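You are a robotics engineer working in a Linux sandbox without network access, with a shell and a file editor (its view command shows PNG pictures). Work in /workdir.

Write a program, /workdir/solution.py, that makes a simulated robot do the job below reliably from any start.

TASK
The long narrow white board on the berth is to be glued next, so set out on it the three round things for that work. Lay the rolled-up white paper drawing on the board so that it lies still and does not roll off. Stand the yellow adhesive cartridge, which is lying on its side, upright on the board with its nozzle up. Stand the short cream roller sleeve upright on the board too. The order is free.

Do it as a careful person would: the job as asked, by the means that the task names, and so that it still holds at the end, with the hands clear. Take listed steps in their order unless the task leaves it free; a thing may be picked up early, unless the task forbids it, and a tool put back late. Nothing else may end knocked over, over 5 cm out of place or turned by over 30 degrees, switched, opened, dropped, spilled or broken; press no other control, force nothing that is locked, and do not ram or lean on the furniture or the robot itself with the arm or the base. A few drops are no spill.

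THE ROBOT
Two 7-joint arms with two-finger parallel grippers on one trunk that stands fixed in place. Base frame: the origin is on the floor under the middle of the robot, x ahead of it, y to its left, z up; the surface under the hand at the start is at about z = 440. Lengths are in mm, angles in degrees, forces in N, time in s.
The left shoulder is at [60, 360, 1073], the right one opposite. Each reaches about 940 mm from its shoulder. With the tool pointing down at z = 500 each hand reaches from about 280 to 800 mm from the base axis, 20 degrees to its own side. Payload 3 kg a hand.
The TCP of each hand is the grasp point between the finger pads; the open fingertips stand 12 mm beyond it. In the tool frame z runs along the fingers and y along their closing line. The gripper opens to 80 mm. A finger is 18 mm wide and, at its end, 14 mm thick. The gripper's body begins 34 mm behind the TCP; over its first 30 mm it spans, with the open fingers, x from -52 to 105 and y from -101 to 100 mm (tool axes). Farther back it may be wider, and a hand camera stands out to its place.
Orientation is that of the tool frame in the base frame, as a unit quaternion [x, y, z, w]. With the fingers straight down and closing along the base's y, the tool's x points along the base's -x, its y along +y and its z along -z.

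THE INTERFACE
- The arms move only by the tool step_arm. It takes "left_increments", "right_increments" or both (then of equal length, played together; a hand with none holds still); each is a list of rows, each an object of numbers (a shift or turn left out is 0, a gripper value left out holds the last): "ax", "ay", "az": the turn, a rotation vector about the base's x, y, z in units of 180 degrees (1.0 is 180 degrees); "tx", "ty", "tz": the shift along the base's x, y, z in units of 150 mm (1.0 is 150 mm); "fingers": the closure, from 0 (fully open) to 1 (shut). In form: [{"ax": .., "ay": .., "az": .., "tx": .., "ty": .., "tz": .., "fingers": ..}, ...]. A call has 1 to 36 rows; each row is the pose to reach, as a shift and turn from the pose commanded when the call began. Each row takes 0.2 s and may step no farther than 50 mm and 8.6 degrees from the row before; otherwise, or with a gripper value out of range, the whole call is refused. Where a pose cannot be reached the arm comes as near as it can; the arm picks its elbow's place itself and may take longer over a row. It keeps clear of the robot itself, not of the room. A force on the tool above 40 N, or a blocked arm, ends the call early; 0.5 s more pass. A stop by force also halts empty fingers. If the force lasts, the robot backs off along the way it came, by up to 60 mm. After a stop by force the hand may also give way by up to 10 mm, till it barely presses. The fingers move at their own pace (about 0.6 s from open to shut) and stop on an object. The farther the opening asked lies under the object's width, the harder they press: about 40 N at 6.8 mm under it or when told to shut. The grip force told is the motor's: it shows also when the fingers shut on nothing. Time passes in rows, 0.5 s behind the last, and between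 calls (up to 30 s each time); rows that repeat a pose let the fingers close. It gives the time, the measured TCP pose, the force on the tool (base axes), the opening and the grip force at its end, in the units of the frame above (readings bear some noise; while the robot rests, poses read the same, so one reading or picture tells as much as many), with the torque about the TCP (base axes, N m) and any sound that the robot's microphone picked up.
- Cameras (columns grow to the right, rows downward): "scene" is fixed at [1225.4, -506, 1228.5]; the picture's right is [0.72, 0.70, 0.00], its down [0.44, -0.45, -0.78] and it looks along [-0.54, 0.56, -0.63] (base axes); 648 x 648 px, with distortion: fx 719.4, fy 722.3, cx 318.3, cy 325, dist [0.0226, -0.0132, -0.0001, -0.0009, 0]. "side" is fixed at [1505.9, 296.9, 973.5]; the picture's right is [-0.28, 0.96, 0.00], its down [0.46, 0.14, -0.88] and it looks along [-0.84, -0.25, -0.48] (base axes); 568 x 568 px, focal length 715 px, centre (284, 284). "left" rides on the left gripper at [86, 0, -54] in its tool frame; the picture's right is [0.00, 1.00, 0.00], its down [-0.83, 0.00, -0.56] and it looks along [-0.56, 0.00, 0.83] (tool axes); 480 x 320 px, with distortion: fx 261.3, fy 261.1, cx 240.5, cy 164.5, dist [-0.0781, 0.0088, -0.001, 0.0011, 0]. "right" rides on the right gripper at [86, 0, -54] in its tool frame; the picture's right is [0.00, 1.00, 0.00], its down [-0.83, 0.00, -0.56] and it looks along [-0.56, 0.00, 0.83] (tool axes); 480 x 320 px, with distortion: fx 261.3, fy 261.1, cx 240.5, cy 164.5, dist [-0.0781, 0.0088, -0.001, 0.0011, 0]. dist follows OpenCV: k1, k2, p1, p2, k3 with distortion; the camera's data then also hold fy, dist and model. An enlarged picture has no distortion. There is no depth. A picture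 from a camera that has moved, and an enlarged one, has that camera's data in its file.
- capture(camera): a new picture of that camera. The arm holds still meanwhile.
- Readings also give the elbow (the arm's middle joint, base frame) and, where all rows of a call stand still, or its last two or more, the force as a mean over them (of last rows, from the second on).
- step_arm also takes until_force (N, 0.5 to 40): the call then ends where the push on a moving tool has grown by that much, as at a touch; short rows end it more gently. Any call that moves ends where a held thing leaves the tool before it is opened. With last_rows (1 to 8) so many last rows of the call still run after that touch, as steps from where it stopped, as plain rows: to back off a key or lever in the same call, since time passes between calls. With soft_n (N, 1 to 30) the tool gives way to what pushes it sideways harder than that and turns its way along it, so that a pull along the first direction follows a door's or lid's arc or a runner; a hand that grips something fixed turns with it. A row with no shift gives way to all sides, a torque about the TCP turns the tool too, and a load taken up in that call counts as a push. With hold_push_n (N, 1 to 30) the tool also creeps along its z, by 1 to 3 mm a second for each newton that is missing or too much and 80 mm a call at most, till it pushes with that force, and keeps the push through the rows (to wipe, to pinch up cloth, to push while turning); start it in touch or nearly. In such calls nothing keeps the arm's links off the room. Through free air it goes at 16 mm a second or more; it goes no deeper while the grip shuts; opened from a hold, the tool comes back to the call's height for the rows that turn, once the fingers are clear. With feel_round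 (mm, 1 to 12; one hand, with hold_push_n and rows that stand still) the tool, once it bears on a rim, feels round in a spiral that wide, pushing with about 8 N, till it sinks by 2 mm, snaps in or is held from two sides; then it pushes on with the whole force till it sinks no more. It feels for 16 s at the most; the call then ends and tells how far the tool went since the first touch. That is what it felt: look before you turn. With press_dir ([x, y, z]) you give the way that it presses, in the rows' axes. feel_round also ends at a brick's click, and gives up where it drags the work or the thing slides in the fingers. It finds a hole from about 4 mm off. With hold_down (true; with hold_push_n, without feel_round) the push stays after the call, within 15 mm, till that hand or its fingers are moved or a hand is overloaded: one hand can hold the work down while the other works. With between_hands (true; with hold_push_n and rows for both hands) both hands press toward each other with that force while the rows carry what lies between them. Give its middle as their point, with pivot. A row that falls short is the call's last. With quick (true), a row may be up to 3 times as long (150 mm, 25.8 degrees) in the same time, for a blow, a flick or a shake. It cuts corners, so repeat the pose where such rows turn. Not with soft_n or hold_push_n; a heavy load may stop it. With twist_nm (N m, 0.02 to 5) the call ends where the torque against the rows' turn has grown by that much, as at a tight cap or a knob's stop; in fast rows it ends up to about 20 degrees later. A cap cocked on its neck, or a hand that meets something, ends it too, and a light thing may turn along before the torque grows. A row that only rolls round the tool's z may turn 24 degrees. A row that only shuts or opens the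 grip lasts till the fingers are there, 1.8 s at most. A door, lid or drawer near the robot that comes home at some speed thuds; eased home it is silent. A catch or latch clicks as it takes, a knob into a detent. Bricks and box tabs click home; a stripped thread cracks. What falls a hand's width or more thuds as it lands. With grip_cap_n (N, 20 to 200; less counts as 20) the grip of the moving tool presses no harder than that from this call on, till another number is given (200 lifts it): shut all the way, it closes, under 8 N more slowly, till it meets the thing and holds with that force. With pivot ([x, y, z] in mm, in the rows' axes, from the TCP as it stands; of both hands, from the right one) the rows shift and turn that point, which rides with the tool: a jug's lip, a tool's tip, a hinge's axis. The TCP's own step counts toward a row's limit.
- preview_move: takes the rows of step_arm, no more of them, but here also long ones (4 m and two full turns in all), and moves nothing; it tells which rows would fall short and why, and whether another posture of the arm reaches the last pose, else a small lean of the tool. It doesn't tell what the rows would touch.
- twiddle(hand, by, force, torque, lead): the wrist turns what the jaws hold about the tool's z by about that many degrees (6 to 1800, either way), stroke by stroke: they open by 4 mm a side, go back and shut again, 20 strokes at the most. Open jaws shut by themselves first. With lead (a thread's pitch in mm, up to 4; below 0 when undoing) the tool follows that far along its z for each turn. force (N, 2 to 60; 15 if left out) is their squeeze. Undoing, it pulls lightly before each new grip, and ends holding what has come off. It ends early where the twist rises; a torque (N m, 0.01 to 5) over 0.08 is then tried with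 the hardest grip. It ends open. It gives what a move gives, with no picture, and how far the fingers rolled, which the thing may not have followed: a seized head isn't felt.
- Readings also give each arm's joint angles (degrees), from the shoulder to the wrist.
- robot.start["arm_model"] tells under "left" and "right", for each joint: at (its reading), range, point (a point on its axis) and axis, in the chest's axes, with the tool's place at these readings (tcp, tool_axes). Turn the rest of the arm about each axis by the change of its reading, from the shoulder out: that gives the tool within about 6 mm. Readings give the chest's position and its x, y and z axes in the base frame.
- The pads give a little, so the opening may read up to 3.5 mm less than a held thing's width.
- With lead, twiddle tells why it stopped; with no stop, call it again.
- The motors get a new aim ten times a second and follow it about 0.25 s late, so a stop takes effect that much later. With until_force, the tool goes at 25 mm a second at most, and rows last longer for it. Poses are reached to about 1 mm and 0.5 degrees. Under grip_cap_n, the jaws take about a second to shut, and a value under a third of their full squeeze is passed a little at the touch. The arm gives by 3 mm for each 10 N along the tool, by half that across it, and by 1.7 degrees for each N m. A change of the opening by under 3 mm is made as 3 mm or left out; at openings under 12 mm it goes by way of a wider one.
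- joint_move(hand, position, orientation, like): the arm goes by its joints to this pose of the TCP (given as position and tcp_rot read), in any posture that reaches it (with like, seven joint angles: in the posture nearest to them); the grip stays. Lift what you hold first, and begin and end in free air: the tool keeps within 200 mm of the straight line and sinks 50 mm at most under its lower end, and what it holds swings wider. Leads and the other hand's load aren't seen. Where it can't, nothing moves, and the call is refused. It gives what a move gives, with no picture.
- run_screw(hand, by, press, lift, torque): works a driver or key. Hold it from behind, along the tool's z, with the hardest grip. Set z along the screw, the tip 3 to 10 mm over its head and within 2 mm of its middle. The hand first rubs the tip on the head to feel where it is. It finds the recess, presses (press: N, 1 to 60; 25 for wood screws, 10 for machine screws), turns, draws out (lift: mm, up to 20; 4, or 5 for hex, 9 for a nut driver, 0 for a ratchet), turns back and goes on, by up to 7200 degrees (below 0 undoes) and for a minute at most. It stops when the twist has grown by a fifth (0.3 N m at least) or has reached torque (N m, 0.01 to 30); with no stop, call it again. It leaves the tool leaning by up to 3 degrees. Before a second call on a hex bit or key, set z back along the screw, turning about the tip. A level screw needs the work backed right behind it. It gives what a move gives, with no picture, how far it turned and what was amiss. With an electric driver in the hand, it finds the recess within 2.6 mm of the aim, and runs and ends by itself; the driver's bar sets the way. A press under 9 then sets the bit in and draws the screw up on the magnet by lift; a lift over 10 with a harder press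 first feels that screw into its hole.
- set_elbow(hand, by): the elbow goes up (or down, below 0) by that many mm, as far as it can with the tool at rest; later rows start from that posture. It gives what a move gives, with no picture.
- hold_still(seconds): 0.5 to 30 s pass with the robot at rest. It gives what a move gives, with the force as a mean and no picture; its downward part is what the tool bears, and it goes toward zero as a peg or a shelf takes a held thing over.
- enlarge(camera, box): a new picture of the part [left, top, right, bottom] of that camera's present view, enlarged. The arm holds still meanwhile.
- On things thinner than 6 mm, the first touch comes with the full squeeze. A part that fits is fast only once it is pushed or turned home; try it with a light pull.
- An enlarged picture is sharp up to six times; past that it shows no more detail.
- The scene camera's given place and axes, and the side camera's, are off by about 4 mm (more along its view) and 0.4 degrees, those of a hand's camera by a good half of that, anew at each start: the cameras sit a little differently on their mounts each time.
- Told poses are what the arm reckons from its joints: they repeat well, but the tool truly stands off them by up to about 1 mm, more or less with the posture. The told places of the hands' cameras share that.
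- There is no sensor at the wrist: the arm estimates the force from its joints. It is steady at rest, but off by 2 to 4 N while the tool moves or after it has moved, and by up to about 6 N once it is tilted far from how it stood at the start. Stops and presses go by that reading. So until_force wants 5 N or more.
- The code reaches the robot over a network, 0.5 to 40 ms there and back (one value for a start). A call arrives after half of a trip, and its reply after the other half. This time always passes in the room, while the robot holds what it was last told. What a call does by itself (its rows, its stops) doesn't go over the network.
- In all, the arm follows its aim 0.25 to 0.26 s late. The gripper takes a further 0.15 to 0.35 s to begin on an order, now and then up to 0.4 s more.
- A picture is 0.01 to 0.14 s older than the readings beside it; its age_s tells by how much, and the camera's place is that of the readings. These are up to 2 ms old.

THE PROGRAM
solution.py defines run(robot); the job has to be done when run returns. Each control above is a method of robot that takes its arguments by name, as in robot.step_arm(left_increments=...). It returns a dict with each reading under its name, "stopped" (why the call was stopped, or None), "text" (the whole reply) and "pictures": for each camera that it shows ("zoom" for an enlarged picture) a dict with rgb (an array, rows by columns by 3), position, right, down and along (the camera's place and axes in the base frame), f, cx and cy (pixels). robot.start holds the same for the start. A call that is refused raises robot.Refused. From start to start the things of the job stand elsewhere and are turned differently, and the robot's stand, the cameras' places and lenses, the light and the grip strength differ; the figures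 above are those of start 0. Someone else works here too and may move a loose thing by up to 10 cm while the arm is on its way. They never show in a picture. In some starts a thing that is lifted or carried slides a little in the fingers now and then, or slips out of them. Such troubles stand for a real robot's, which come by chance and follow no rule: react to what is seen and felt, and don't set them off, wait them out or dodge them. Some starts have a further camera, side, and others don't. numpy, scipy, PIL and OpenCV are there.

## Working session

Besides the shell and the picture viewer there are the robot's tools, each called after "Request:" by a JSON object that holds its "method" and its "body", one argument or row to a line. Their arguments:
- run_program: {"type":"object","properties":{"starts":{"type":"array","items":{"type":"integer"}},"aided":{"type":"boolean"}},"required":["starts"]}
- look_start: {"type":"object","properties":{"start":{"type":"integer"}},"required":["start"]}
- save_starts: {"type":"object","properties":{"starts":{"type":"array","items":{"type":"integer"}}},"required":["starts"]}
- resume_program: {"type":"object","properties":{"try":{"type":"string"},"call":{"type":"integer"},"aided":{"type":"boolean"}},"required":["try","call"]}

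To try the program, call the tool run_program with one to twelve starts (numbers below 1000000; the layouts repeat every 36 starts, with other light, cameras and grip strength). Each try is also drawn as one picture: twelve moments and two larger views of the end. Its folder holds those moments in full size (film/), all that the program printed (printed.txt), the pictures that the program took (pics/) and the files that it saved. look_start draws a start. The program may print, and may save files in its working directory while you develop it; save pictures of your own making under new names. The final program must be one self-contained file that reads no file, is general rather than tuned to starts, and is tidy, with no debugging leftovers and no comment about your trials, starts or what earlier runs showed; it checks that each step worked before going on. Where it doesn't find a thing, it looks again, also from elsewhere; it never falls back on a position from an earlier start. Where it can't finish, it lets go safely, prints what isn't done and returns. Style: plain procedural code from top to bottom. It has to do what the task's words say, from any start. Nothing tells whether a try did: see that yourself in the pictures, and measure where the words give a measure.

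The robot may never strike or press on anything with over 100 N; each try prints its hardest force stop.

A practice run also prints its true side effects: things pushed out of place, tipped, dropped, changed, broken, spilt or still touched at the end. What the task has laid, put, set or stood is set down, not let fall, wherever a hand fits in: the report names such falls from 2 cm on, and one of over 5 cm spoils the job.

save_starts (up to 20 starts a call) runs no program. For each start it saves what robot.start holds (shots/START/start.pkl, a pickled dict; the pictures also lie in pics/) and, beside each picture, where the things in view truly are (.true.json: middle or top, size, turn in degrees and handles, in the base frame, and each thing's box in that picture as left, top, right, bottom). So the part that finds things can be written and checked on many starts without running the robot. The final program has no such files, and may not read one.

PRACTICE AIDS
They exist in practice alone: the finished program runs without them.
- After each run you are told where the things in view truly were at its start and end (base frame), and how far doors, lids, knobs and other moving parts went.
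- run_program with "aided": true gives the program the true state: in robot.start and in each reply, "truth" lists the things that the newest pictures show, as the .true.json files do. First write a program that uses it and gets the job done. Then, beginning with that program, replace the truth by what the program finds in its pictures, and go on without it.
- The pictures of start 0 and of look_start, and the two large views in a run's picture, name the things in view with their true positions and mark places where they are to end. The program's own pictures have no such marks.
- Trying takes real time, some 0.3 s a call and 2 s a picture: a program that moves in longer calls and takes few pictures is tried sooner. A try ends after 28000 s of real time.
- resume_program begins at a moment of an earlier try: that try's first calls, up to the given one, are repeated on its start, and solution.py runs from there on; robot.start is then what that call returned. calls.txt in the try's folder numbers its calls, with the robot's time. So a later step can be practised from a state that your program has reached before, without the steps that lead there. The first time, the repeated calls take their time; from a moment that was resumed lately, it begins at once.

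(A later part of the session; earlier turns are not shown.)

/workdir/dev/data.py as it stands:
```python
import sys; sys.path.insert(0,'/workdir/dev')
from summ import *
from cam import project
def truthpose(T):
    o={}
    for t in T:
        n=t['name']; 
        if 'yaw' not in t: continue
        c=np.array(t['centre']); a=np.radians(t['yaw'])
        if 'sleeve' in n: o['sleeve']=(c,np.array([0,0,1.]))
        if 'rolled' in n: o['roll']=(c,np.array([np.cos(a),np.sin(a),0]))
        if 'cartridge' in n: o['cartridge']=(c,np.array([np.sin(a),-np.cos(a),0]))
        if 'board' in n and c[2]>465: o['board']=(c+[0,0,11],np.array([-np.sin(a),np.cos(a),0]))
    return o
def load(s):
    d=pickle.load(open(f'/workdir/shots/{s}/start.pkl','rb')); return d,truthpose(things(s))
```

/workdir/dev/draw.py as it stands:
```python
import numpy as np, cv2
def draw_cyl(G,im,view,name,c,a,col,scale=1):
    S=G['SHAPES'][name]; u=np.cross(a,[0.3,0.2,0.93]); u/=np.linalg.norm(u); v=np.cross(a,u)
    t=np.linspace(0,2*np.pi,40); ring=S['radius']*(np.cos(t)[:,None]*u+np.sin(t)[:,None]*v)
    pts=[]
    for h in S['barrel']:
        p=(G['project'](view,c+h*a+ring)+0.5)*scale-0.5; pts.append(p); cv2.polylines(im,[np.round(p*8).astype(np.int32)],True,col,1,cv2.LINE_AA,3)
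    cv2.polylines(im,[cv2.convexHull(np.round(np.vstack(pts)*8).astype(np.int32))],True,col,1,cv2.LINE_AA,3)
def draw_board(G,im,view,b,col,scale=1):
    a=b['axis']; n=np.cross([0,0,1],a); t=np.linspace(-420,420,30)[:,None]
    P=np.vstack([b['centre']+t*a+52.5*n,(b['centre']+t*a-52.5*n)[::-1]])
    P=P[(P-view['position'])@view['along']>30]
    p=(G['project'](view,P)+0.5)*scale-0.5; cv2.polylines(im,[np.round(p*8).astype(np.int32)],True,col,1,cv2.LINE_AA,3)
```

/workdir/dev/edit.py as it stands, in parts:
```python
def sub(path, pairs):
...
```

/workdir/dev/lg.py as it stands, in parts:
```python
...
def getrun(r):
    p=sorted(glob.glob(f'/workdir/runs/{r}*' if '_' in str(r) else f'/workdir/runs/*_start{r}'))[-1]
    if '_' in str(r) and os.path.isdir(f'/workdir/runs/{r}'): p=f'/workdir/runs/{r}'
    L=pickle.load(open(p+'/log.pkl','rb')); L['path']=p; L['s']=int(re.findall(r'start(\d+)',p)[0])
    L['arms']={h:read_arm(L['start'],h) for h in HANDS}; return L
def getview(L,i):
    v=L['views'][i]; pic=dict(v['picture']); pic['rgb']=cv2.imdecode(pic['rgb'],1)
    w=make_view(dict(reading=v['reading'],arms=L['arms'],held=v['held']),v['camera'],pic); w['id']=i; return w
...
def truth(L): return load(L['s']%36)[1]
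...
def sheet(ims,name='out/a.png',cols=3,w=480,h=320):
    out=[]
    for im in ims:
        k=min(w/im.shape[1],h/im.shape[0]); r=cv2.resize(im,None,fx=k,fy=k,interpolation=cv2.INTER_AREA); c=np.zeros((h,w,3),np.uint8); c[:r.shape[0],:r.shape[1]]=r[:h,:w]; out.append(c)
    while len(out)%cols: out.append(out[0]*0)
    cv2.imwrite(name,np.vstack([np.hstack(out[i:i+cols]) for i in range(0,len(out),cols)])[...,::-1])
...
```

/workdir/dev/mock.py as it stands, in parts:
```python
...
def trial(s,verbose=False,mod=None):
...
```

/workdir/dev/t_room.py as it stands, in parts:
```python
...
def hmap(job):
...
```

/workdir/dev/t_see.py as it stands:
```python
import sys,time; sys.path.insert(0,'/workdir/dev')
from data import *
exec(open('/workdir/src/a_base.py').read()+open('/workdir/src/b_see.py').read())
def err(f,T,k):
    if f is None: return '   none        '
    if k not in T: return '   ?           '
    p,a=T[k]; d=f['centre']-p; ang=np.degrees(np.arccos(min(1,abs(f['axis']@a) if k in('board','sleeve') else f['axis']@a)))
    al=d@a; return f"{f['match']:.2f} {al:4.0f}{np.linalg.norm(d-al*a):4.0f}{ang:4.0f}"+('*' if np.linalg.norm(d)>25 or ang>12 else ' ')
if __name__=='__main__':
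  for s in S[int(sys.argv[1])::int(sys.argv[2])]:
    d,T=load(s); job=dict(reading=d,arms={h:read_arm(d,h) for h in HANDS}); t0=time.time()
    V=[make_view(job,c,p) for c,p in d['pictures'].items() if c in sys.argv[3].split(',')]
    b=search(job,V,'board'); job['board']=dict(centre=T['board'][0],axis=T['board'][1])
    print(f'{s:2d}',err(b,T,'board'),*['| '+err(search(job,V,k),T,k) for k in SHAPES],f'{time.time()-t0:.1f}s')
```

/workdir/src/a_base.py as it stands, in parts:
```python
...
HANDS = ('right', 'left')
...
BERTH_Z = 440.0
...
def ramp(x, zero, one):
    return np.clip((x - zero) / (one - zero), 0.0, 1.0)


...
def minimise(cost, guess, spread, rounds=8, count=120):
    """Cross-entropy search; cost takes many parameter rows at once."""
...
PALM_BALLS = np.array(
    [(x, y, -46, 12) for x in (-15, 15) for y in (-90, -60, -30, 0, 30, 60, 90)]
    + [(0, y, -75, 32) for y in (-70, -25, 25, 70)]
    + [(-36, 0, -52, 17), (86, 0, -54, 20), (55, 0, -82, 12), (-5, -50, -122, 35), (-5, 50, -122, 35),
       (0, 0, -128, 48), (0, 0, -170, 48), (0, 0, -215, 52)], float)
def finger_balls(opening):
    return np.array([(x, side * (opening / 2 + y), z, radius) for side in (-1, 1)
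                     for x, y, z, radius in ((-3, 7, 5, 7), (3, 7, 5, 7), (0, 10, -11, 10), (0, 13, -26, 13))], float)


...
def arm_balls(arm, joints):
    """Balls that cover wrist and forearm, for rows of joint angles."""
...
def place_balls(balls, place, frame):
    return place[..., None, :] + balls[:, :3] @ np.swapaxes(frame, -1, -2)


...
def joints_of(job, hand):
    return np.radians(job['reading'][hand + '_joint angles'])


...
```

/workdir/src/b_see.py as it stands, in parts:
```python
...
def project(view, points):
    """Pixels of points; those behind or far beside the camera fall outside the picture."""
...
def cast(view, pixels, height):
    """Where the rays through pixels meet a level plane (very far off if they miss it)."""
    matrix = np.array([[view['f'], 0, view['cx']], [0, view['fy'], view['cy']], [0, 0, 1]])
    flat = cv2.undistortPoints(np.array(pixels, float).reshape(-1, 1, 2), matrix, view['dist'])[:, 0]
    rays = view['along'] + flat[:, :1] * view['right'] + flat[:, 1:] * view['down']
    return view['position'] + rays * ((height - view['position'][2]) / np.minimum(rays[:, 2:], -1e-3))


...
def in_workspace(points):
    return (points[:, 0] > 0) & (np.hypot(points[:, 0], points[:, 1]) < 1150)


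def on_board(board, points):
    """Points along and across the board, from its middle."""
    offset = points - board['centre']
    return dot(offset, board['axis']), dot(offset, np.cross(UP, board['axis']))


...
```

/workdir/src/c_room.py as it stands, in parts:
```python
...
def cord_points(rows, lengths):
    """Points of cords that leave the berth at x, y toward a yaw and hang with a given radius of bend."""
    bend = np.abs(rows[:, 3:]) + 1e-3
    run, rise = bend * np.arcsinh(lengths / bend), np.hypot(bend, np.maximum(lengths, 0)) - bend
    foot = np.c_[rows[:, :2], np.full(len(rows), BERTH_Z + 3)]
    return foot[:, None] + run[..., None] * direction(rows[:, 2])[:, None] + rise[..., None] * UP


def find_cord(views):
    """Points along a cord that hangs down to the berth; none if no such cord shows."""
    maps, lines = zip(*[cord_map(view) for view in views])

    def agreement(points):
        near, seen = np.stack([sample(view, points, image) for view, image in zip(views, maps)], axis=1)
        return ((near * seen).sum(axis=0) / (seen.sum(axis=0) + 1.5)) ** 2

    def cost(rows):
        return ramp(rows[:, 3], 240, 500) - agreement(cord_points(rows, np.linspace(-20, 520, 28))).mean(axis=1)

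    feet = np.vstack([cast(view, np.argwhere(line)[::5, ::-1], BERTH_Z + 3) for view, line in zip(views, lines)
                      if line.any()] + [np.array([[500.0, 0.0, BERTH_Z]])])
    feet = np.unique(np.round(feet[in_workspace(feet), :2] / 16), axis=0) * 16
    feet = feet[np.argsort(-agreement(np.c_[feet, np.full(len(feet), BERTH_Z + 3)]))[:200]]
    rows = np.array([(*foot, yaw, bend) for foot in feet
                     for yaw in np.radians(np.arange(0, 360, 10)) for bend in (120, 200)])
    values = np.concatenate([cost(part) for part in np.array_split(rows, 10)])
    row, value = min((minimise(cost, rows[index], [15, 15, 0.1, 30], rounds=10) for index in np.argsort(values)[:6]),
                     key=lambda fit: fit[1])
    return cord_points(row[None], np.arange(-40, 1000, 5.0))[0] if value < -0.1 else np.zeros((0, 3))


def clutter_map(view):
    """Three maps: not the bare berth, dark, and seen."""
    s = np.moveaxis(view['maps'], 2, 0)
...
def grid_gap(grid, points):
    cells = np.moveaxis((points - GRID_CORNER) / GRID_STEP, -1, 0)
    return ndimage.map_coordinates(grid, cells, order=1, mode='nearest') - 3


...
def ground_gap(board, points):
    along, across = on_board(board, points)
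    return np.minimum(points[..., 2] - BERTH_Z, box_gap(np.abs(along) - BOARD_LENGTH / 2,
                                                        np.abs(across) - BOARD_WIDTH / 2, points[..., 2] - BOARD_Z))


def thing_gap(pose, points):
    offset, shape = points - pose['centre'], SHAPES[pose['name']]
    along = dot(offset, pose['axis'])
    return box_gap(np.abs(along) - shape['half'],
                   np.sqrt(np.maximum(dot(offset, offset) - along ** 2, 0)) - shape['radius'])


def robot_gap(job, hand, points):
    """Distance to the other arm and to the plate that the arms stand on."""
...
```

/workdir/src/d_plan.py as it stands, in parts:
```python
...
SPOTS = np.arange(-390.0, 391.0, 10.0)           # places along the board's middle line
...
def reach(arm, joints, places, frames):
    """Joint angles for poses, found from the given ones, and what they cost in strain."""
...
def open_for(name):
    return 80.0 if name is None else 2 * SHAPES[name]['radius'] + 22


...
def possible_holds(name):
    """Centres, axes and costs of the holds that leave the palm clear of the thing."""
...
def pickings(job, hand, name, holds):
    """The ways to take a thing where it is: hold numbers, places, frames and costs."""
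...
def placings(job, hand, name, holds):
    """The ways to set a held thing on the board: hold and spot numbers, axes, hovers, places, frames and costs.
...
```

```bash
cd /workdir && cat dev/mock.py dev/hook.py dev/lg.py dev/edit.py dev/t_survey.py
```

```text
"""Kinematic mock: real survey (room maps), true things of any layout, no pictures."""
import sys; sys.path.insert(0,'/workdir/dev')
import os; os.environ['OPENBLAS_NUM_THREADS']='1'
import lg
from lg import *
G=vars(lg)
SURVEYS={(650,186):['009_start0','009_start17'],(700,136):['009_start7','009_start43','009_start11','009_start9'],(399,591):['009_start13'],(700,186):['009_start14'],(650,136):['009_start32','009_start34']}
class Robot:
    def __init__(s,job,boxes): s.job=job; s.gaps={}; s.boxes=boxes; s.rows=0; s.thing=None; s.margin=99; s.start=dict(pictures={}); s.short=0
    def hold_still(s,**k): return s.job['reading']
    def step_arm(s,**k):
        job=s.job; hand='left' if 'left_increments' in k else 'right'; arm=job['arms'][hand]; r=dict(job['reading']); r['stopped']=None
        p0,F0=pose_of(job,hand); q=joints_of(job,hand)[None]
        for row in k[hand+'_increments']:
            p=p0+150*np.array([row[c] for c in('tx','ty','tz')]); F=turn(np.pi*np.array([row[c] for c in('ax','ay','az')]))@F0
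            for _ in range(5): q,e=joint_step(arm,q,p,F); q=np.clip(q,*arm['range'].T)
            s.short=max(s.short,e[0]); s.margin=min(s.margin,np.degrees(np.minimum(q-arm['range'][:,0],arm['range'][:,1]-q).min()))
            tp,tF,_,_=forward(arm,q); s.rows+=1
            if 'fingers' in row: r[hand+'_gripper_width']=max(80*(1-row['fingers']),2*SHAPES[s.thing]['radius']-2 if s.thing else 0)
            r[hand+'_position']=tp[0].tolist(); r[hand+'_tcp_rot']=Rotation.from_matrix(tF[0]).as_quat().tolist(); r[hand+'_joint angles']=np.degrees(q[0]).tolist()
            j=dict(job,reading=r); c,R=whole_arm_balls(j,hand)
            if job['held']:
                hc,ha=held_pose(j,hand); tc,tR=thing_balls(job['held']['name'],hc,ha)
                if (ground_gap(job['board'],tc)-tR).min()>20 or on_board(job['board'],hc)[1]>-40: c,R=np.vstack([c,tc]),np.r_[R,tR]
            g=dict(cord=(np.linalg.norm(c[:,None]-job['cord'],axis=2).min(1)-R-3).min())
            for n,t in job['things'].items():
                if n!=s.thing: g['things']=min(g.get('things',999),(thing_gap(t,c)-R).min())
            al,ac=on_board(s.tb,c)
            for n,(a0,a1,c0,c1,z) in s.boxes.items(): g[n]=(box_gap(np.abs(al-(a0+a1)/2)-(a1-a0)/2,np.abs(ac-(c0+c1)/2)-(c1-c0)/2,c[:,2]-z)-R).min()
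            for n,v in g.items():
                if v<s.gaps.get(n,(999,))[0]: s.gaps[n]=(v,s.thing and s.thing[0]+('+' if job['held'] else '-'))
            if k.get('until_force')==5 and job['held'] and hc[2]<=goal_centres(job,s.thing,0.)[2]+0.5: r['stopped']='touch'; break
        return r
def trial(s,verbose=False,mod=None):
    T=load(s)[1]; bc=tuple(np.round(T['board'][0][:2]).astype(int)); key=bc if bc in SURVEYS else (bc[0],136)
    own=[n for n in SURVEYS[key] if n.endswith(f'start{s}')]
    L=getrun(own[0] if own else SURVEYS[key][s%len(SURVEYS[key])]); e=[e for e in L['events'] if e['kind']=='stock'][-1]
    job=getjob(L,e); job['reading']=L['end']; job.update({'last seen':{},'failed grasps':[]})
    b=job['board']=dict(job['board']); b['axis']=b['axis']*np.sign(b['axis']@b['centre'])
    map_room(job,[getview(L,i) for i in e['views']])
    d=np.r_[np.array(bc)-key,0]; b['centre']=b['centre']+d; job['cord']=job['cord']+d
    for g in('cord grid','clutter grid'): job[g]=np.roll(job[g],int(d[1]/10),axis=1)
    def tp(k): c,a=T[k]; return resting_pose(job,k,k=='sleeve',np.r_[c[:2],np.arctan2(a[1],a[0]),0.])
    job['things']={k:tp(k) for k in SHAPES}
    if mod: mod(job)
    R=job['robot']=Robot(job,dict(crate=(-385,-15,122,400,565),rail=(-515,-485,-540,500,500),clamp=(-420,-310,-250,-90,460),socket=(-390,-290,-665,-565,503))); R.tb=dict(centre=T['board'][0],axis=T['board'][1])
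    G['take_views']=lambda *a,**k:[]; G['locate']=lambda job,name,views:job['things'].get(name); G['fit_hold']=lambda *a:1
    out=[]; t0=time.time()
    def spy(n,f):
        o=G.setdefault('_o_'+n,G[n])
        def g(*a,**k): r=o(*a,**k); f(r,*a); return r
        G[n]=g
    rd=lambda v:np.round(v,1).tolist()
    spy('plan_route',lambda r,job,goal:out.append(f'r{r[2]:.1f}'))
    spy('choose_grasps',lambda r,job,name:out.append(f"| {name[0].upper()} {r[0]['hand'][0]}{r[0]['cost']:.1f}"+(f" h{rd(r[0]['hold']['centre'])} z{rd(r[0]['frame'][:,2])} x{rd(r[0]['frame'][:,0])}" if verbose else '') if r else f'| {name} none'))
    spy('choose_placings',lambda r,job,hand:out.append(f"@{on_board(job['board'],r[0]['centre'])[0]:.0f} {r[0]['cost']:.1f}"+(f" z{rd(r[0]['frame'][:,2])} x{rd(r[0]['frame'][:,0])}" if verbose else '') if r else '@none'))
    for name in job['things']: weigh_up(job,name)
    for name in SHAPES:
        for _ in range(2):
            if name in job['things'] and not is_set_out(job,name): R.thing=name; G['set_out'](job,name)
    R.thing=None
    for h in HANDS: park(job,h)
    print(f'{s:2d}',''.join('Y' if is_set_out(job,k) else 'n' for k in SHAPES),*out,'||',*[f'{k[:4]}{v[0]:.0f}{v[1]}' for k,v in R.gaps.items() if v[0]<25],f'mg{R.margin:.0f} sh{R.short:.0f} rows{R.rows} {time.time()-t0:.0f}s',flush=True)
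    return job
if __name__=='__main__':
    for s in sys.argv[2:]: trial(int(s),sys.argv[1]=='v')


# ======================= development hook (not part of the final program)
import pickle as _pk, time as _tm
_LOG = dict(views=[], events=[])
_T0 = _tm.time()
def _r(x, n=0):
    return np.round(np.asarray(x, float), n).tolist() if n else np.round(np.asarray(x, float)).astype(int).tolist()
def _ps(p):
    if not p: return str(p)
    return f"{p['name']}{'^' if p.get('standing') else '_'} {_r(p['centre'])} ax{_r(p['axis'],2)} m{p.get('match',0):.2f}"
def _say(job, *a):
    print(f"[{job['reading']['t']:.0f}|{_tm.time()-_T0:.0f}]", *a)
def _wrap(name, after):
    f = globals()[name]
    def g(*a, **k):
        r = f(*a, **k); after(r, *a, **k); return r
    globals()[name] = g
def _mv(v, job, camera, picture):
    v['id'] = len(_LOG['views'])
    rd = {k: x for k, x in job['reading'].items() if k not in ('pictures', 'text', 'truth')}
    _LOG['views'].append(dict(camera=camera, picture=dict(picture), reading=rd, held=job['held'], truth=job.get('truth')))
def _ids(views): return [v['id'] for v in views]
def _ev(kind, job, **k):
    _LOG['events'].append(dict(kind=kind, t=job['reading']['t'], board=job.get('board'), things=dict(job['things']), held=job['held'], cord=job.get('cord'), **k))
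def _loc(r, job, name, views):
    _say(job, 'locate', name, _ids(views), _ps(r), '' if r or name not in job['things'] else 'kept'); _ev('locate', job, name=name, views=_ids(views), result=r)
def _stock(r, job, views):
    _say(job, 'stock', r, _ps(job.get('board')), 'cord', _r(job['cord'][[8, 68]]) if r and len(job['cord']) else None); _ev('stock', job, views=_ids(views))
def _fh(r, job, hand):
    views = [dict(id=len(_LOG['views']) - 1)]
    h = job['held']; _say(job, 'hold', _ids(views), f'm{r:.2f}', _r(h['centre'], 1), 'ang %.1f' % np.degrees(np.arctan2(h['axis'][0], h['axis'][2]))); _ev('hold', job, hand=hand, views=_ids(views))
def _send(r, job, hand, places, frames, opening=None, **o):
    d = job['reading']; p, F = pose_of(job, hand)
    _say(job, ' send', hand[0], len(places), _r(p), 'z', _r(F[:, 2], 1), 'e%.0f' % np.linalg.norm(p - places[-1]), 'q', _r(d[hand + '_joint angles']), 'w', d[hand + '_gripper_width'], 'F', _r(d[hand + '_contact_force']), (d['stopped'] or '')[:90], *[(k, v) for k, v in d.items() if ('sound' in k or 'heard' in k) and v])
def _gs(r, job, name):
    _say(job, 'grasps', name, [(g['hand'][0], float(round(g['cost'], 2)), _r(g['hold']['centre']), _r(g['frame'][:, 2], 1), _r(g['frame'][:, 0], 1)) for g in r[:2]])
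def _pl(r, job, hand):
    _say(job, 'placings', [(float(round(g['cost'], 2)), _r(on_board(job['board'], g['centre'])[0]), _r(g['frame'][:, 2], 1), _r(g['frame'][:, 0], 1)) for g in r[:2]])
def _rt(r, job, goal):
    hand, place = goal['hand'], goal['place'] + goal['hover']
    _say(job, ' route', hand[0], _r(place), 'cost %.2f' % r[2], 'top', _r(r[0][:, 2].max()))
for _n, _f in (('make_view', _mv), ('locate', _loc), ('take_stock', _stock), ('fit_hold', _fh), ('send', _send), ('choose_grasps', _gs), ('choose_placings', _pl), ('plan_route', _rt)):
    _wrap(_n, _f)
_run = run
def run(robot):
    import traceback
    _LOG['start'] = {k: v for k, v in robot.start.items() if k != 'pictures'}
    try:
        _run(robot)
    except Exception:
        traceback.print_exc(file=__import__('sys').stdout)
    finally:
        for v in _LOG['views']:
            v['picture']['rgb'] = cv2.imencode('.png', np.ascontiguousarray(v['picture']['rgb']))[1]
        _pk.dump(_LOG, open('log.pkl', 'wb'))
        print(' ' * 3000)
import sys,pickle,glob,json,time,re; sys.path.insert(0,'/workdir/dev')
import os; os.chdir('/workdir')
exec(''.join(open(f).read() for f in sorted(glob.glob('/workdir/src/*.py'))))
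import draw
from data import load,S as SHOTS
def getrun(r):
    p=sorted(glob.glob(f'/workdir/runs/{r}*' if '_' in str(r) else f'/workdir/runs/*_start{r}'))[-1]
    if '_' in str(r) and os.path.isdir(f'/workdir/runs/{r}'): p=f'/workdir/runs/{r}'
    L=pickle.load(open(p+'/log.pkl','rb')); L['path']=p; L['s']=int(re.findall(r'start(\d+)',p)[0])
    L['arms']={h:read_arm(L['start'],h) for h in HANDS}; return L
def getview(L,i):
    v=L['views'][i]; pic=dict(v['picture']); pic['rgb']=cv2.imdecode(pic['rgb'],1)
    w=make_view(dict(reading=v['reading'],arms=L['arms'],held=v['held']),v['camera'],pic); w['id']=i; return w
def getjob(L,e,i=None):
    i=e['views'][0] if i is None else i
    return dict(reading=L['views'][i]['reading'],arms=L['arms'],board=e['board'],things=dict(e['things']),held=e['held'],prospects={})
def truth(L): return load(L['s']%36)[1]
def overlay(L,i,e,job=None):
    v=getview(L,i); im=v['rgb'].copy(); G=globals()
    if e.get('board'): draw.draw_board(G,im,v,e['board'],(0,200,255))
    for p in e['things'].values(): draw.draw_cyl(G,im,v,p['name'],p['centre'],p['axis'],(255,0,0))
    if e.get('held') and e.get('hand'):
        p,F=pose_of(dict(reading=L['views'][i]['reading']),e['hand']); h=e['held']; draw.draw_cyl(G,im,v,h['name'],p+F@h['centre'],F@h['axis'],(0,255,0))
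    if e.get('cord') is not None and len(e['cord']):
        for p in project(v,e['cord'][::4]): cv2.circle(im,(int(p[0]),int(p[1])),1,(255,0,255),-1)
    cv2.putText(im,f"{L['s']}:{i} {e['kind']}",(5,20),0,0.6,(255,0,0),2)
    return im
def sheet(ims,name='out/a.png',cols=3,w=480,h=320):
    out=[]
    for im in ims:
        k=min(w/im.shape[1],h/im.shape[0]); r=cv2.resize(im,None,fx=k,fy=k,interpolation=cv2.INTER_AREA); c=np.zeros((h,w,3),np.uint8); c[:r.shape[0],:r.shape[1]]=r[:h,:w]; out.append(c)
    while len(out)%cols: out.append(out[0]*0)
    cv2.imwrite(name,np.vstack([np.hstack(out[i:i+cols]) for i in range(0,len(out),cols)])[...,::-1])
if __name__=='__main__':
    ims=[]
    for arg in sys.argv[1:]:
        r,ids=arg.split(':'); L=getrun(r)
        for i in map(int,ids.split(',')):
            es=[e for e in L['events'] if i in e['views']]
            ims.append(overlay(L,i,es[-1] if es else dict(kind='',things={})))
    sheet(ims)
def sub(path, pairs):
    s=open(path).read()
    for a,b in pairs:
        if isinstance(a,tuple):
            i=s.index(a[0]); j=s.index(a[1],i) if a[1] else len(s); s=s[:i]+b+s[j:]
        else:
            assert a in s,(path,a); s=s.replace(a,b)
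    open(path,'w').write(s)
import sys; sys.path.insert(0,'/workdir/dev')
from lg import *
from t_see import err
import t_room
ims=[]
for p in sorted(glob.glob('runs/'+sys.argv[1]+'_*'),key=lambda p:int(p.split('start')[1])):
    L=getrun(os.path.basename(p)); T=truth(L); st=[e for e in L['events'] if e['kind']=='stock']
    for e in st[:2]:
        c=e['cord']; cs='none'
        if c is not None and len(c):
            b=dict(centre=T['board'][0],axis=T['board'][1]); al,ac=on_board(b,c); o=np.argsort(ac)
            cs=' '.join('%4.0f/%3.0f'%(np.interp(y,ac[o],al[o]),np.interp(y,ac[o],c[o,2])) for y in (-150,0,100))
        print(f"{L['s']:3d}",err(e['board'],T,'board'),*['| '+err(e['things'].get(k),T,k) for k in SHAPES],cs)
    e=st[-1]; job=getjob(L,e); map_room(job,[getview(L,i) for i in e['views']]); im=t_room.hmap(job); cv2.putText(im,str(L['s']),(5,20),0,0.6,(0,0,0),2); ims.append(im)
sheet(ims,cols=3,w=480,h=292)
```

View /workdir/start0/pics/000_scene.png

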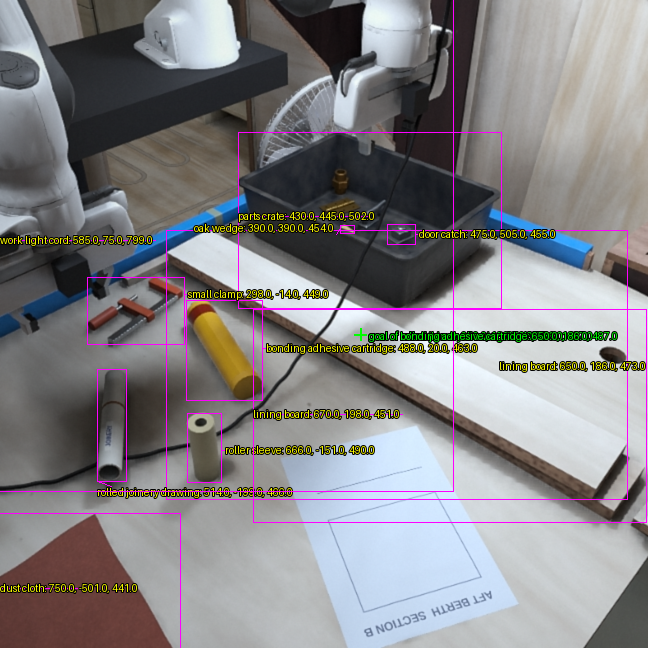

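```bash
cd /workdir && cat > dev/t_cart.py <<'EOF'
import sys; sys.path.insert(0,'/workdir/dev')
import mock
from mock import *
class Stop(Exception): pass
def grab(job):
    global JOB
    JOB=job; raise Stop
def getjob0(s):
    try: trial(s,mod=grab)
    except Stop: pass
    return JOB
if __name__=='__main__':
    np.set_printoptions(precision=2,suppress=True,linewidth=200)
    job=getjob0(int(sys.argv[1])); name='cartridge'
    holds=possible_holds(name); print('holds',np.c_[holds[0],holds[1],holds[2]])
    for hand in HANDS:
        index,places,frames,cost=pickings(job,hand,name,holds)
        o=np.argsort(cost)[:5]; print(hand,'pick',cost[o],index[o])
        which,spot,axes,hov,pl,fr,c=placings(job,hand,name,holds)
        print(hand,'placings',len(c))
        for sp in np.unique(spot):
            m=np.nonzero(spot==sp)[0]; b=m[np.argmin(c[m])]; print('  ',SPOTS[sp],'%.2f'%c[b],which[b],fr[b][:,2],fr[b][:,0])
EOF
python3 dev/t_cart.py 0
```

```text
holds [[ 10.     0.     2.     1.     0.     0.     0.46]
 [-10.     0.     2.    -1.     0.    -0.     0.86]
 [  0.     0.     2.     1.     0.     0.     0.08]
 [  0.     0.     2.    -1.     0.    -0.     0.48]
 [-10.     0.     2.     1.     0.     0.     0.01]
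 [ 10.     0.     2.    -1.     0.    -0.     0.41]]
right pick [3.18 3.23 3.73 3.86 4.02] [5 5 4 3 3]
right placings 6264
   -380.0 3.15 4 [-0.87  0.5   0.  ] [ 0. -0.  1.]
   -370.0 2.99 4 [-0.87  0.5   0.  ] [ 0. -0.  1.]
   -360.0 3.66 4 [-0.77  0.64  0.  ] [ 0. -0.  1.]
   -350.0 3.72 4 [-0.77  0.64  0.  ] [ 0. -0.  1.]
   -340.0 3.82 4 [-0.77  0.64  0.  ] [ 0. -0.  1.]
   -330.0 3.58 4 [-0.77  0.64  0.  ] [ 0. -0.  1.]
   -320.0 3.81 4 [-0.77  0.64  0.  ] [ 0. -0.  1.]
   -310.0 9.11 4 [-0.77  0.64  0.  ] [ 0. -0.  1.]
   -300.0 11.15 4 [-0.64  0.77  0.  ] [ 0. -0.  1.]
   -290.0 12.37 4 [-0.64  0.77  0.  ] [ 0. -0.  1.]
   -280.0 15.83 4 [-0.64  0.77  0.  ] [ 0. -0.  1.]
   -270.0 14.06 4 [-0.64  0.77  0.  ] [ 0. -0.  1.]
   -260.0 19.78 4 [-0.64  0.77  0.  ] [ 0. -0.  1.]
   -250.0 19.82 5 [-0.64  0.77 -0.  ] [ 0. -0. -1.]
   -240.0 19.85 5 [-0.64  0.77 -0.  ] [ 0. -0. -1.]
   -230.0 19.96 4 [0. 1. 0.] [ 0. -0.  1.]
   -220.0 19.88 4 [-0.17  0.98  0.  ] [ 0. -0.  1.]
   -210.0 19.52 4 [-0.17  0.98  0.  ] [ 0. -0.  1.]
   -200.0 19.83 4 [-0.17  0.98  0.  ] [ 0. -0.  1.]
   -190.0 19.61 4 [0. 1. 0.] [ 0. -0.  1.]
   -180.0 19.22 4 [0. 1. 0.] [ 0. -0.  1.]
   -170.0 19.45 4 [0. 1. 0.] [ 0. -0.  1.]
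   -160.0 19.33 4 [0.17 0.98 0.  ] [-0. -0.  1.]
   -150.0 19.36 4 [0.17 0.98 0.  ] [-0. -0.  1.]
   -140.0 19.82 4 [0.17 0.98 0.  ] [-0. -0.  1.]
   -130.0 20.35 5 [ 0.98 -0.17 -0.  ] [-0.  0. -1.]
   -120.0 20.25 5 [ 0.34  0.94 -0.  ] [-0. -0. -1.]
   -110.0 20.73 5 [ 0.98 -0.17 -0.  ] [-0.  0. -1.]
   -100.0 21.26 5 [ 0.5   0.87 -0.  ] [-0. -0. -1.]
left pick [3.18 3.91 4.3  4.49 4.7 ] [5 3 0 2 1]
left placings 6264
   -380.0 2.22 4 [-0.77 -0.64  0.  ] [0. 0. 1.]
   -370.0 2.19 4 [-0.77 -0.64  0.  ] [0. 0. 1.]
   -360.0 2.10 4 [-0.34 -0.94  0.  ] [0. 0. 1.]
   -350.0 2.02 4 [-0.34 -0.94  0.  ] [0. 0. 1.]
   -340.0 2.10 4 [-0.34 -0.94  0.  ] [0. 0. 1.]
   -330.0 2.11 4 [-0.64 -0.77  0.  ] [0. 0. 1.]
   -320.0 2.17 4 [-0.34 -0.94  0.  ] [0. 0. 1.]
   -310.0 2.13 4 [-0.5  -0.87  0.  ] [0. 0. 1.]
   -300.0 1.96 4 [0. 1. 0.] [ 0. -0.  1.]
   -290.0 1.76 4 [0. 1. 0.] [ 0. -0.  1.]
   -280.0 1.82 4 [0. 1. 0.] [ 0. -0.  1.]
   -270.0 2.25 4 [-0.64 -0.77  0.  ] [0. 0. 1.]
   -260.0 2.25 4 [-0.5  -0.87  0.  ] [0. 0. 1.]
   -250.0 2.25 4 [-0.5  -0.87  0.  ] [0. 0. 1.]
   -240.0 2.17 4 [0.17 0.98 0.  ] [-0. -0.  1.]
   -230.0 2.06 4 [0.17 0.98 0.  ] [-0. -0.  1.]
   -220.0 1.99 4 [0.17 0.98 0.  ] [-0. -0.  1.]
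   -210.0 2.06 4 [0.17 0.98 0.  ] [-0. -0.  1.]
   -200.0 2.20 4 [0.17 0.98 0.  ] [-0. -0.  1.]
   -190.0 2.13 4 [-0. -1.  0.] [0. 0. 1.]
   -180.0 2.17 4 [0.34 0.94 0.  ] [-0. -0.  1.]
   -170.0 2.13 4 [0.34 0.94 0.  ] [-0. -0.  1.]
   -160.0 2.10 4 [0.34 0.94 0.  ] [-0. -0.  1.]
   -150.0 1.96 4 [0.34 0.94 0.  ] [-0. -0.  1.]
   -140.0 1.68 4 [0.34 0.94 0.  ] [-0. -0.  1.]
   -130.0 1.90 4 [0.34 0.94 0.  ] [-0. -0.  1.]
   -120.0 2.03 4 [0.5  0.87 0.  ] [-0. -0.  1.]
   -110.0 2.43 4 [ 0.87 -0.5   0.  ] [-0.  0.  1.]
   -100.0 3.17 4 [ 0.87 -0.5   0.  ] [-0.  0.  1.]
```

```bash
cd /workdir && cat > dev/t_break.py <<'EOF'
import sys; sys.path.insert(0,'/workdir/dev')
from t_cart import *
def parts(job,hand,place,frame,shifts,name):
    balls=np.vstack([PALM_BALLS,finger_balls(open_for(name))]); R=balls[:,3]
    for sh in shifts:
        c=place_balls(balls,(place+sh)[None],frame[None]); q,st=reach(job['arms'][hand],joints_of(job,hand),(place+sh)[None],frame[None]); ac,aR=arm_balls(job['arms'][hand],q)
        def gs(c,R): return dict(cord=(grid_gap(job['cord grid'],c)-R).min(),clut=(grid_gap(job['clutter grid'],c)-R).min(),gnd=(ground_gap(job['board'],c)-R).min(),rob=(robot_gap(job,hand,c)-R).min(),**{k[:4]:(thing_gap(p,c)-R).min() for k,p in job['things'].items() if k!=name})
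        print('   hand',*[f'{k}{v:.0f}' for k,v in gs(c,R).items() if v<50],'| arm',*[f'{k}{v:.0f}' for k,v in gs(ac[:,:5],aR[:5]).items() if v<50],'| strain %.2f'%st[0],np.degrees(q[0]).round())
if __name__=='__main__':
    np.set_printoptions(precision=2,suppress=True,linewidth=200)
    job=getjob0(int(sys.argv[1])); name=sys.argv[2]
    print(np.degrees(job['arms']['left']['range']).T, np.degrees(job['arms']['right']['range']).T)
    print({k:(p['centre'].round(),p['axis']) for k,p in job['things'].items()})
    holds=possible_holds(name)
    for hand in HANDS:
        index,places,frames,cost=pickings(job,hand,name,holds)
        for i in np.argsort(cost)[:2]:
            print(hand,'%.2f'%cost[i],holds[0][index[i]],holds[1][index[i]],frames[i][:,2],frames[i][:,0]); b=-frames[i][:,2]
            parts(job,hand,places[i],frames[i],[130*b,0.],name)
    import t_room; cv2.imwrite('out/a.png',t_room.hmap(job)[...,::-1])
EOF
python3 dev/t_break.py 0 cartridge; cat dev/t_room.py | head -30
```

```text
[[-164.  -99. -164.    6. -164.  -33. -209.]
 [ 164.   99.  164.  174.  164.  179.  119.]] [[-164.  -99. -164.    6. -164.  -33. -209.]
 [ 164.   99.  164.  174.  164.  179.  119.]]
{'roll': (array([ 514., -199.,  456.]), array([-0.82,  0.57,  0.  ])), 'sleeve': (array([ 666., -151.,  490.]), array([0., 0., 1.])), 'cartridge': (array([488.,  20., 464.]), array([-0.95,  0.31,  0.  ]))}
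right 3.18 [10.  0.  2.] [-1.  0. -0.] [ 0. -0. -1.] [ 0.95 -0.31  0.  ]
   hand clut21 | arm | strain 0.00 [  41.   60.    1.  107.   -4.   13. -117.]
   hand clut-10 gnd14 | arm | strain 0.00 [  42.   82.    0.   87.   -2.   11. -118.]
right 3.23 [10.  0.  2.] [-1.  0. -0.] [ 0.05  0.17 -0.98] [ 0.95 -0.31  0.  ]
   hand clut26 | arm | strain 0.00 [  33.   60.    7.  115.   -1.   -3. -125.]
   hand clut-12 gnd7 | arm clut43 | strain 0.00 [  35.   83.    6.   90.   -1.   -2. -125.]
left 3.18 [10.  0.  2.] [-1.  0. -0.] [ 0. -0. -1.] [ 0.95 -0.31  0.  ]
   hand clut21 rob1 | arm | strain 0.00 [  37.   58.    1.  114.   -7.    9. -154.]
   hand clut-10 gnd14 | arm clut48 | strain 0.00 [  41.   80.   -1.   93.    8.    6. -165.]
left 3.91 [0. 0. 2.] [-1.  0. -0.] [ 0. -0. -1.] [ 0.95 -0.31  0.  ]
   hand clut18 rob-4 | arm | strain 0.00 [  36.   59.    2.  112.   -8.   10. -154.]
   hand clut-14 gnd14 | arm clut48 | strain 0.00 [  40.   81.   -1.   91.    7.    8. -165.]
import sys,time; sys.path.insert(0,'/workdir/dev')
from t_see import *
exec(open('/workdir/src/c_room.py').read())
def hmap(job):
    f=job['clutter grid'][...,:14]==0
    h=(f*(np.arange(14)+1)).max(axis=2)
    im=cv2.applyColorMap((h*18).astype(np.uint8),cv2.COLORMAP_JET)[...,::-1].copy(); im[h==0]=255
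    im=cv2.resize(im,None,fx=3,fy=3,interpolation=cv2.INTER_NEAREST)
    px=lambda P:np.round((np.atleast_2d(P)[:,[1,0]]-GRID_CORNER[[1,0]])/10*3+1).astype(np.int32)
    b=job['board']; a=b['axis']; n=np.cross(UP,a)
    cv2.polylines(im,[px(np.array([b['centre']+a*420*i+n*52*j for i,j in((1,1),(1,-1),(-1,-1),(-1,1))]))],True,(0,0,0))
    if len(job['cord']): cv2.polylines(im,[px(job['cord'])],False,(255,0,255),2)
    for p in job['things'].values(): cv2.polylines(im,[px(np.array([p['centre']+p['axis']*SHAPES[p['name']]['half']*i for i in(-1,1)]))],False,(0,160,0),8)
    return cv2.copyMakeBorder(im,0,5,0,0,0)
if __name__=='__main__':
  rows=[]
  for s in (9,17,49):
    C=pickle.load(open(f'runs/006_start{s}/caps.pkl','rb'))
    d,T=load(s); V={}
    for c in C:
        job=dict(reading=c['state'],arms={h:read_arm(d,h) for h in HANDS})
        V[c['tag']]=make_view(job,c['cam'],c['pic'])
    job['board']=dict(centre=T['board'][0],axis=T['board'][1]); job['things']={k:dict(name=k,centre=T[k][0],axis=T[k][1]) for k in SHAPES}
    t0=time.time(); map_room(job,[V[t] for t in 'S L0 L1 R1 R2'.split()]); print(time.time()-t0)
    ims=[hmap(job)]
    for t in ('S','L0'):
        im=V[t]['rgb'].copy()
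        for p in project(V[t],job['cord'][::4]): cv2.circle(im,(int(p[0]),int(p[1])),2,(255,0,255),-1)
        ims.append(cv2.resize(im,(im.shape[1]*320//im.shape[0],320)))
    rows.append(np.hstack(ims))
```

View /workdir/out/a.png

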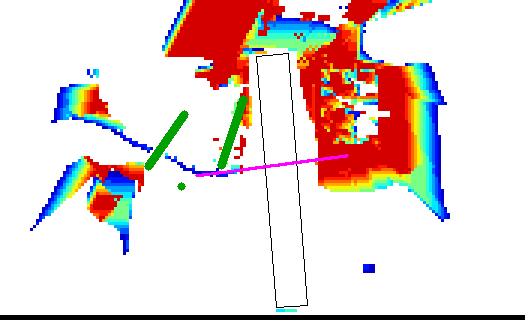

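```bash
cd /workdir && python3 dev/t_survey.py 009 && cp out/a.png out/b.png
```

```text
  0 0.61   -7   4   0  | 0.61   10   4   5  | 0.79    0   1   0  | 0.74   -0   2   0   -29/471   -7/627    8/847
  0 0.68   -3   0   0  | 0.71   12   6   3  | 0.79    0   3   0  | 0.76   -1   2   0   -47/465  -56/607  -63/808
  7 0.67    1   0   0  | 0.68    5   9   5  | 0.72    0   6   0  | 0.76   -5   1   0   -62/463  -60/584  -59/747
  7 0.69    1   0   0  | 0.68   -3   1   0  | 0.79    0   4   0  | 0.77   -5   1   0   -62/459  -68/584  -72/764
  9 0.71   -3   2   0  | 0.71   -2   6   3  | 0.81    0   4   0  | 0.78   -0   4   1   -40/517   -1/677   25/852
  9 0.73   -3   2   0  | 0.71   -2   6   3  | 0.84    0   5   0  | 0.79   -0   4   1   -66/466  -78/600  -85/781
 11 0.64    1   2   0  | 0.69   -2   5   3  | 0.86    0   3   0  | 0.77    0   3   1   -54/466  -44/594  -37/764
 11 0.69   -0   1   0  | 0.74    2   1   1  | 0.84    0   3   0  | 0.76   -1   2   1   -60/760   -1/1054    7/1104
 13 0.74   -0   2   0  | 0.74    0   3   2  | 0.88    0   1   0  | 0.82   -1   5   2   -42/475  -49/604  -53/765
 13 0.71   -2   1   0  | 0.75   -0   2   2  | 0.88    0   1   0  | 0.84   -2   4   2   -42/475  -49/602  -53/758
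 14 0.67    1   1   0  | 0.73   -2   4   2  | 0.81    0   1   0  | 0.74   -3   1   0   -38/469  -57/610  -69/801
 14 0.71    2   1   0  | 0.71    2   4   2  | 0.76    0   5   0  | 0.78   -2   1   0   -42/469  -56/611  -66/804
 17 0.58   -2   2   0  | 0.72    1   4   6  | 0.63    0   5   0  | 0.70   -3   4   1   -57/451  -55/601  -54/876
 17 0.59   -1   2   0  | 0.73    1   4   6  | 0.62    0   6   0  | 0.75   -3   4   2   -63/457  -61/603  -60/839
 32 0.56   -4   2   0  | 0.72   -2   3   1  | 0.80    0   3   0  | 0.74    1   1   1   -63/471  -46/598  -35/759
 32 0.64  -18   2   0  | 0.75   -1   2   1  | 0.84    0   3   0  | 0.74   -1   1   0   -67/453  -76/566  -83/738
 34 0.60   17   0   0  | 0.72   -0   1   0  | 0.87    0   2   0  | 0.79   -1   1   0   -49/470  -17/585    5/727
 34 0.65    0   0   0  | 0.73   -0   1   0  | 0.89    0   3   0  | 0.74   -4   1   0   -57/448  -65/557  -70/741
 43 0.62   12   0   0  | 0.65    1   0   2  | 0.74    0   2   0  | 0.70   -0   4   0   -52/447  -59/563  -64/769
 43 0.66   -3   0   0  | 0.67    2   2   2  | 0.77    0   2   0  | 0.71    1   3   0   -54/444  -60/553  -65/777
```

View /workdir/out/b.png

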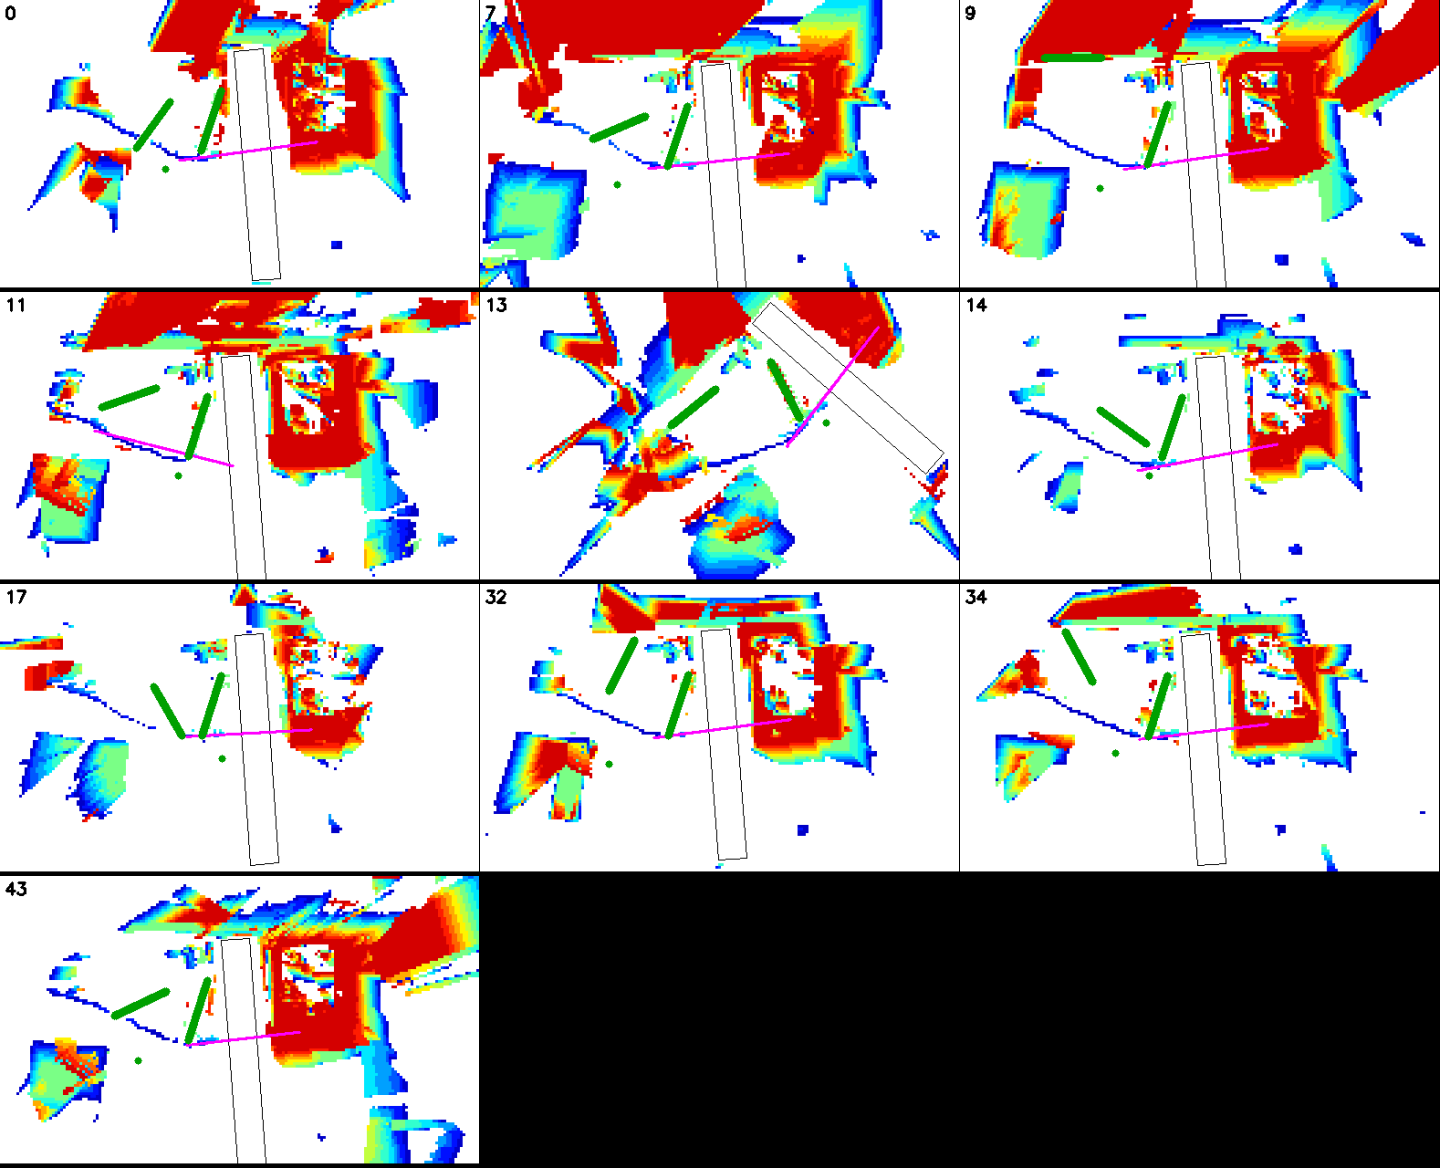

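```bash
cd /workdir && cat > dev/t_cord.py <<'EOF'
import sys; sys.path.insert(0,'/workdir/dev')
from lg import *
ims=[]
for p in sorted(glob.glob('runs/'+sys.argv[1]+'_*'),key=lambda p:int(p.split('start')[1])):
    L=getrun(os.path.basename(p)); T=truth(L); st=[e for e in L['events'] if e['kind']=='stock']; out=[]
    for e in st[:2]:
        t0=time.time(); vs=[getview(L,i) for i in e['views']]; c=find_cord(vs); cs='none'
        if len(c):
            b=dict(centre=T['board'][0],axis=T['board'][1]); al,ac=on_board(b,c); o=np.argsort(ac)
            cs=' '.join('%4.0f/%3.0f'%(np.interp(y,ac[o],al[o]),np.interp(y,ac[o],c[o,2])) for y in (-150,0,100))
        out.append(cs+' %.1fs'%(time.time()-t0))
    print(f"{L['s']:3d}",*out,sep=' | ')
    for v in (vs[-1] if vs[-1]['camera']=='scene' else vs[-2],vs[2]):
        im=v['rgb'].copy()
        for q in project(v,c[::4]): cv2.circle(im,(int(q[0]),int(q[1])),2,(255,0,255),-1)
        ims.append(im)
sheet(ims,cols=4,w=390,h=300)
EOF
python3 - <<'EOF'
import sys; sys.path.insert(0,'dev')
from edit import sub
sub('src/c_room.py',[(("    def cost(rows):\n        return ramp(rows[:, 3], 240","    return cord_points(row[None]"),
'''    def cost(rows):
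        points = cord_points(rows, np.linspace(0, 520, 27))
        return ramp(rows[:, 3], 240, 500) - (agreement(points) * ramp(points[..., 2], BERTH_Z - 20, BERTH_Z + 50)).mean(axis=1)

    feet = np.vstack([cast(view, np.argwhere(line)[::5, ::-1], BERTH_Z + 3) for view, line in zip(views, lines)
                      if line.any()] + [np.array([[500.0, 0.0, BERTH_Z]])])
    feet = np.unique(np.round(feet[in_workspace(feet), :2] / 16), axis=0) * 16
    feet = feet[np.argsort(-agreement(np.c_[feet, np.full(len(feet), BERTH_Z + 3)]))[:200]]
    rows = np.array([(*foot, yaw, bend) for foot in feet
                     for yaw in np.radians(np.arange(0, 360, 10)) for bend in (120, 200)])
    values, fits = np.concatenate([cost(part) for part in np.array_split(rows, 10)]), []
    for _ in range(8):
        best = rows[np.argmin(values)]
        fits.append(minimise(cost, best, [15, 15, 0.1, 30], rounds=10))
        values[(np.linalg.norm(rows[:, :2] - best[:2], axis=1) < 40) & (np.cos(rows[:, 2] - best[2]) > 0.95)] = 0
    row, value = min(fits, key=lambda fit: fit[1])
'''),("if value < -0.1 else","if value < -0.08 else")])
EOF
python3 dev/t_cord.py 009
```

```text
  0 |  -39/484  -32/649  -28/863 1.4s |  -46/465  -57/607  -64/807 1.4s
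  7 |  -57/458  -56/581  -56/758 1.4s |  -61/459  -69/584  -74/764 1.4s
  9 |  457/567  414/455  386/443 1.4s |  -66/466  -79/599  -87/779 1.3s
 11 |  -50/461  -40/590  -33/772 1.3s |  -60/455  -69/579  -75/767 1.3s
 13 |  -42/472  -54/617  -62/810 1.4s |  -39/471  -55/613  -66/802 1.3s
 14 |  -39/468  -57/610  -68/805 1.4s |  -38/467  -57/610  -69/808 1.3s
 17 |  -61/450  -56/600  -53/884 1.0s |  -66/457  -61/602  -58/837 1.0s
 32 |  -59/468  -44/602  -34/781 1.0s |  -54/445  -73/556  -85/764 1.1s
 34 |  -51/444  -60/547  -66/758 1.1s |  -57/449  -65/560  -71/747 1.2s
 43 |  -50/444  -57/555  -62/787 1.3s |  -56/445  -61/556  -64/775 1.2s
```

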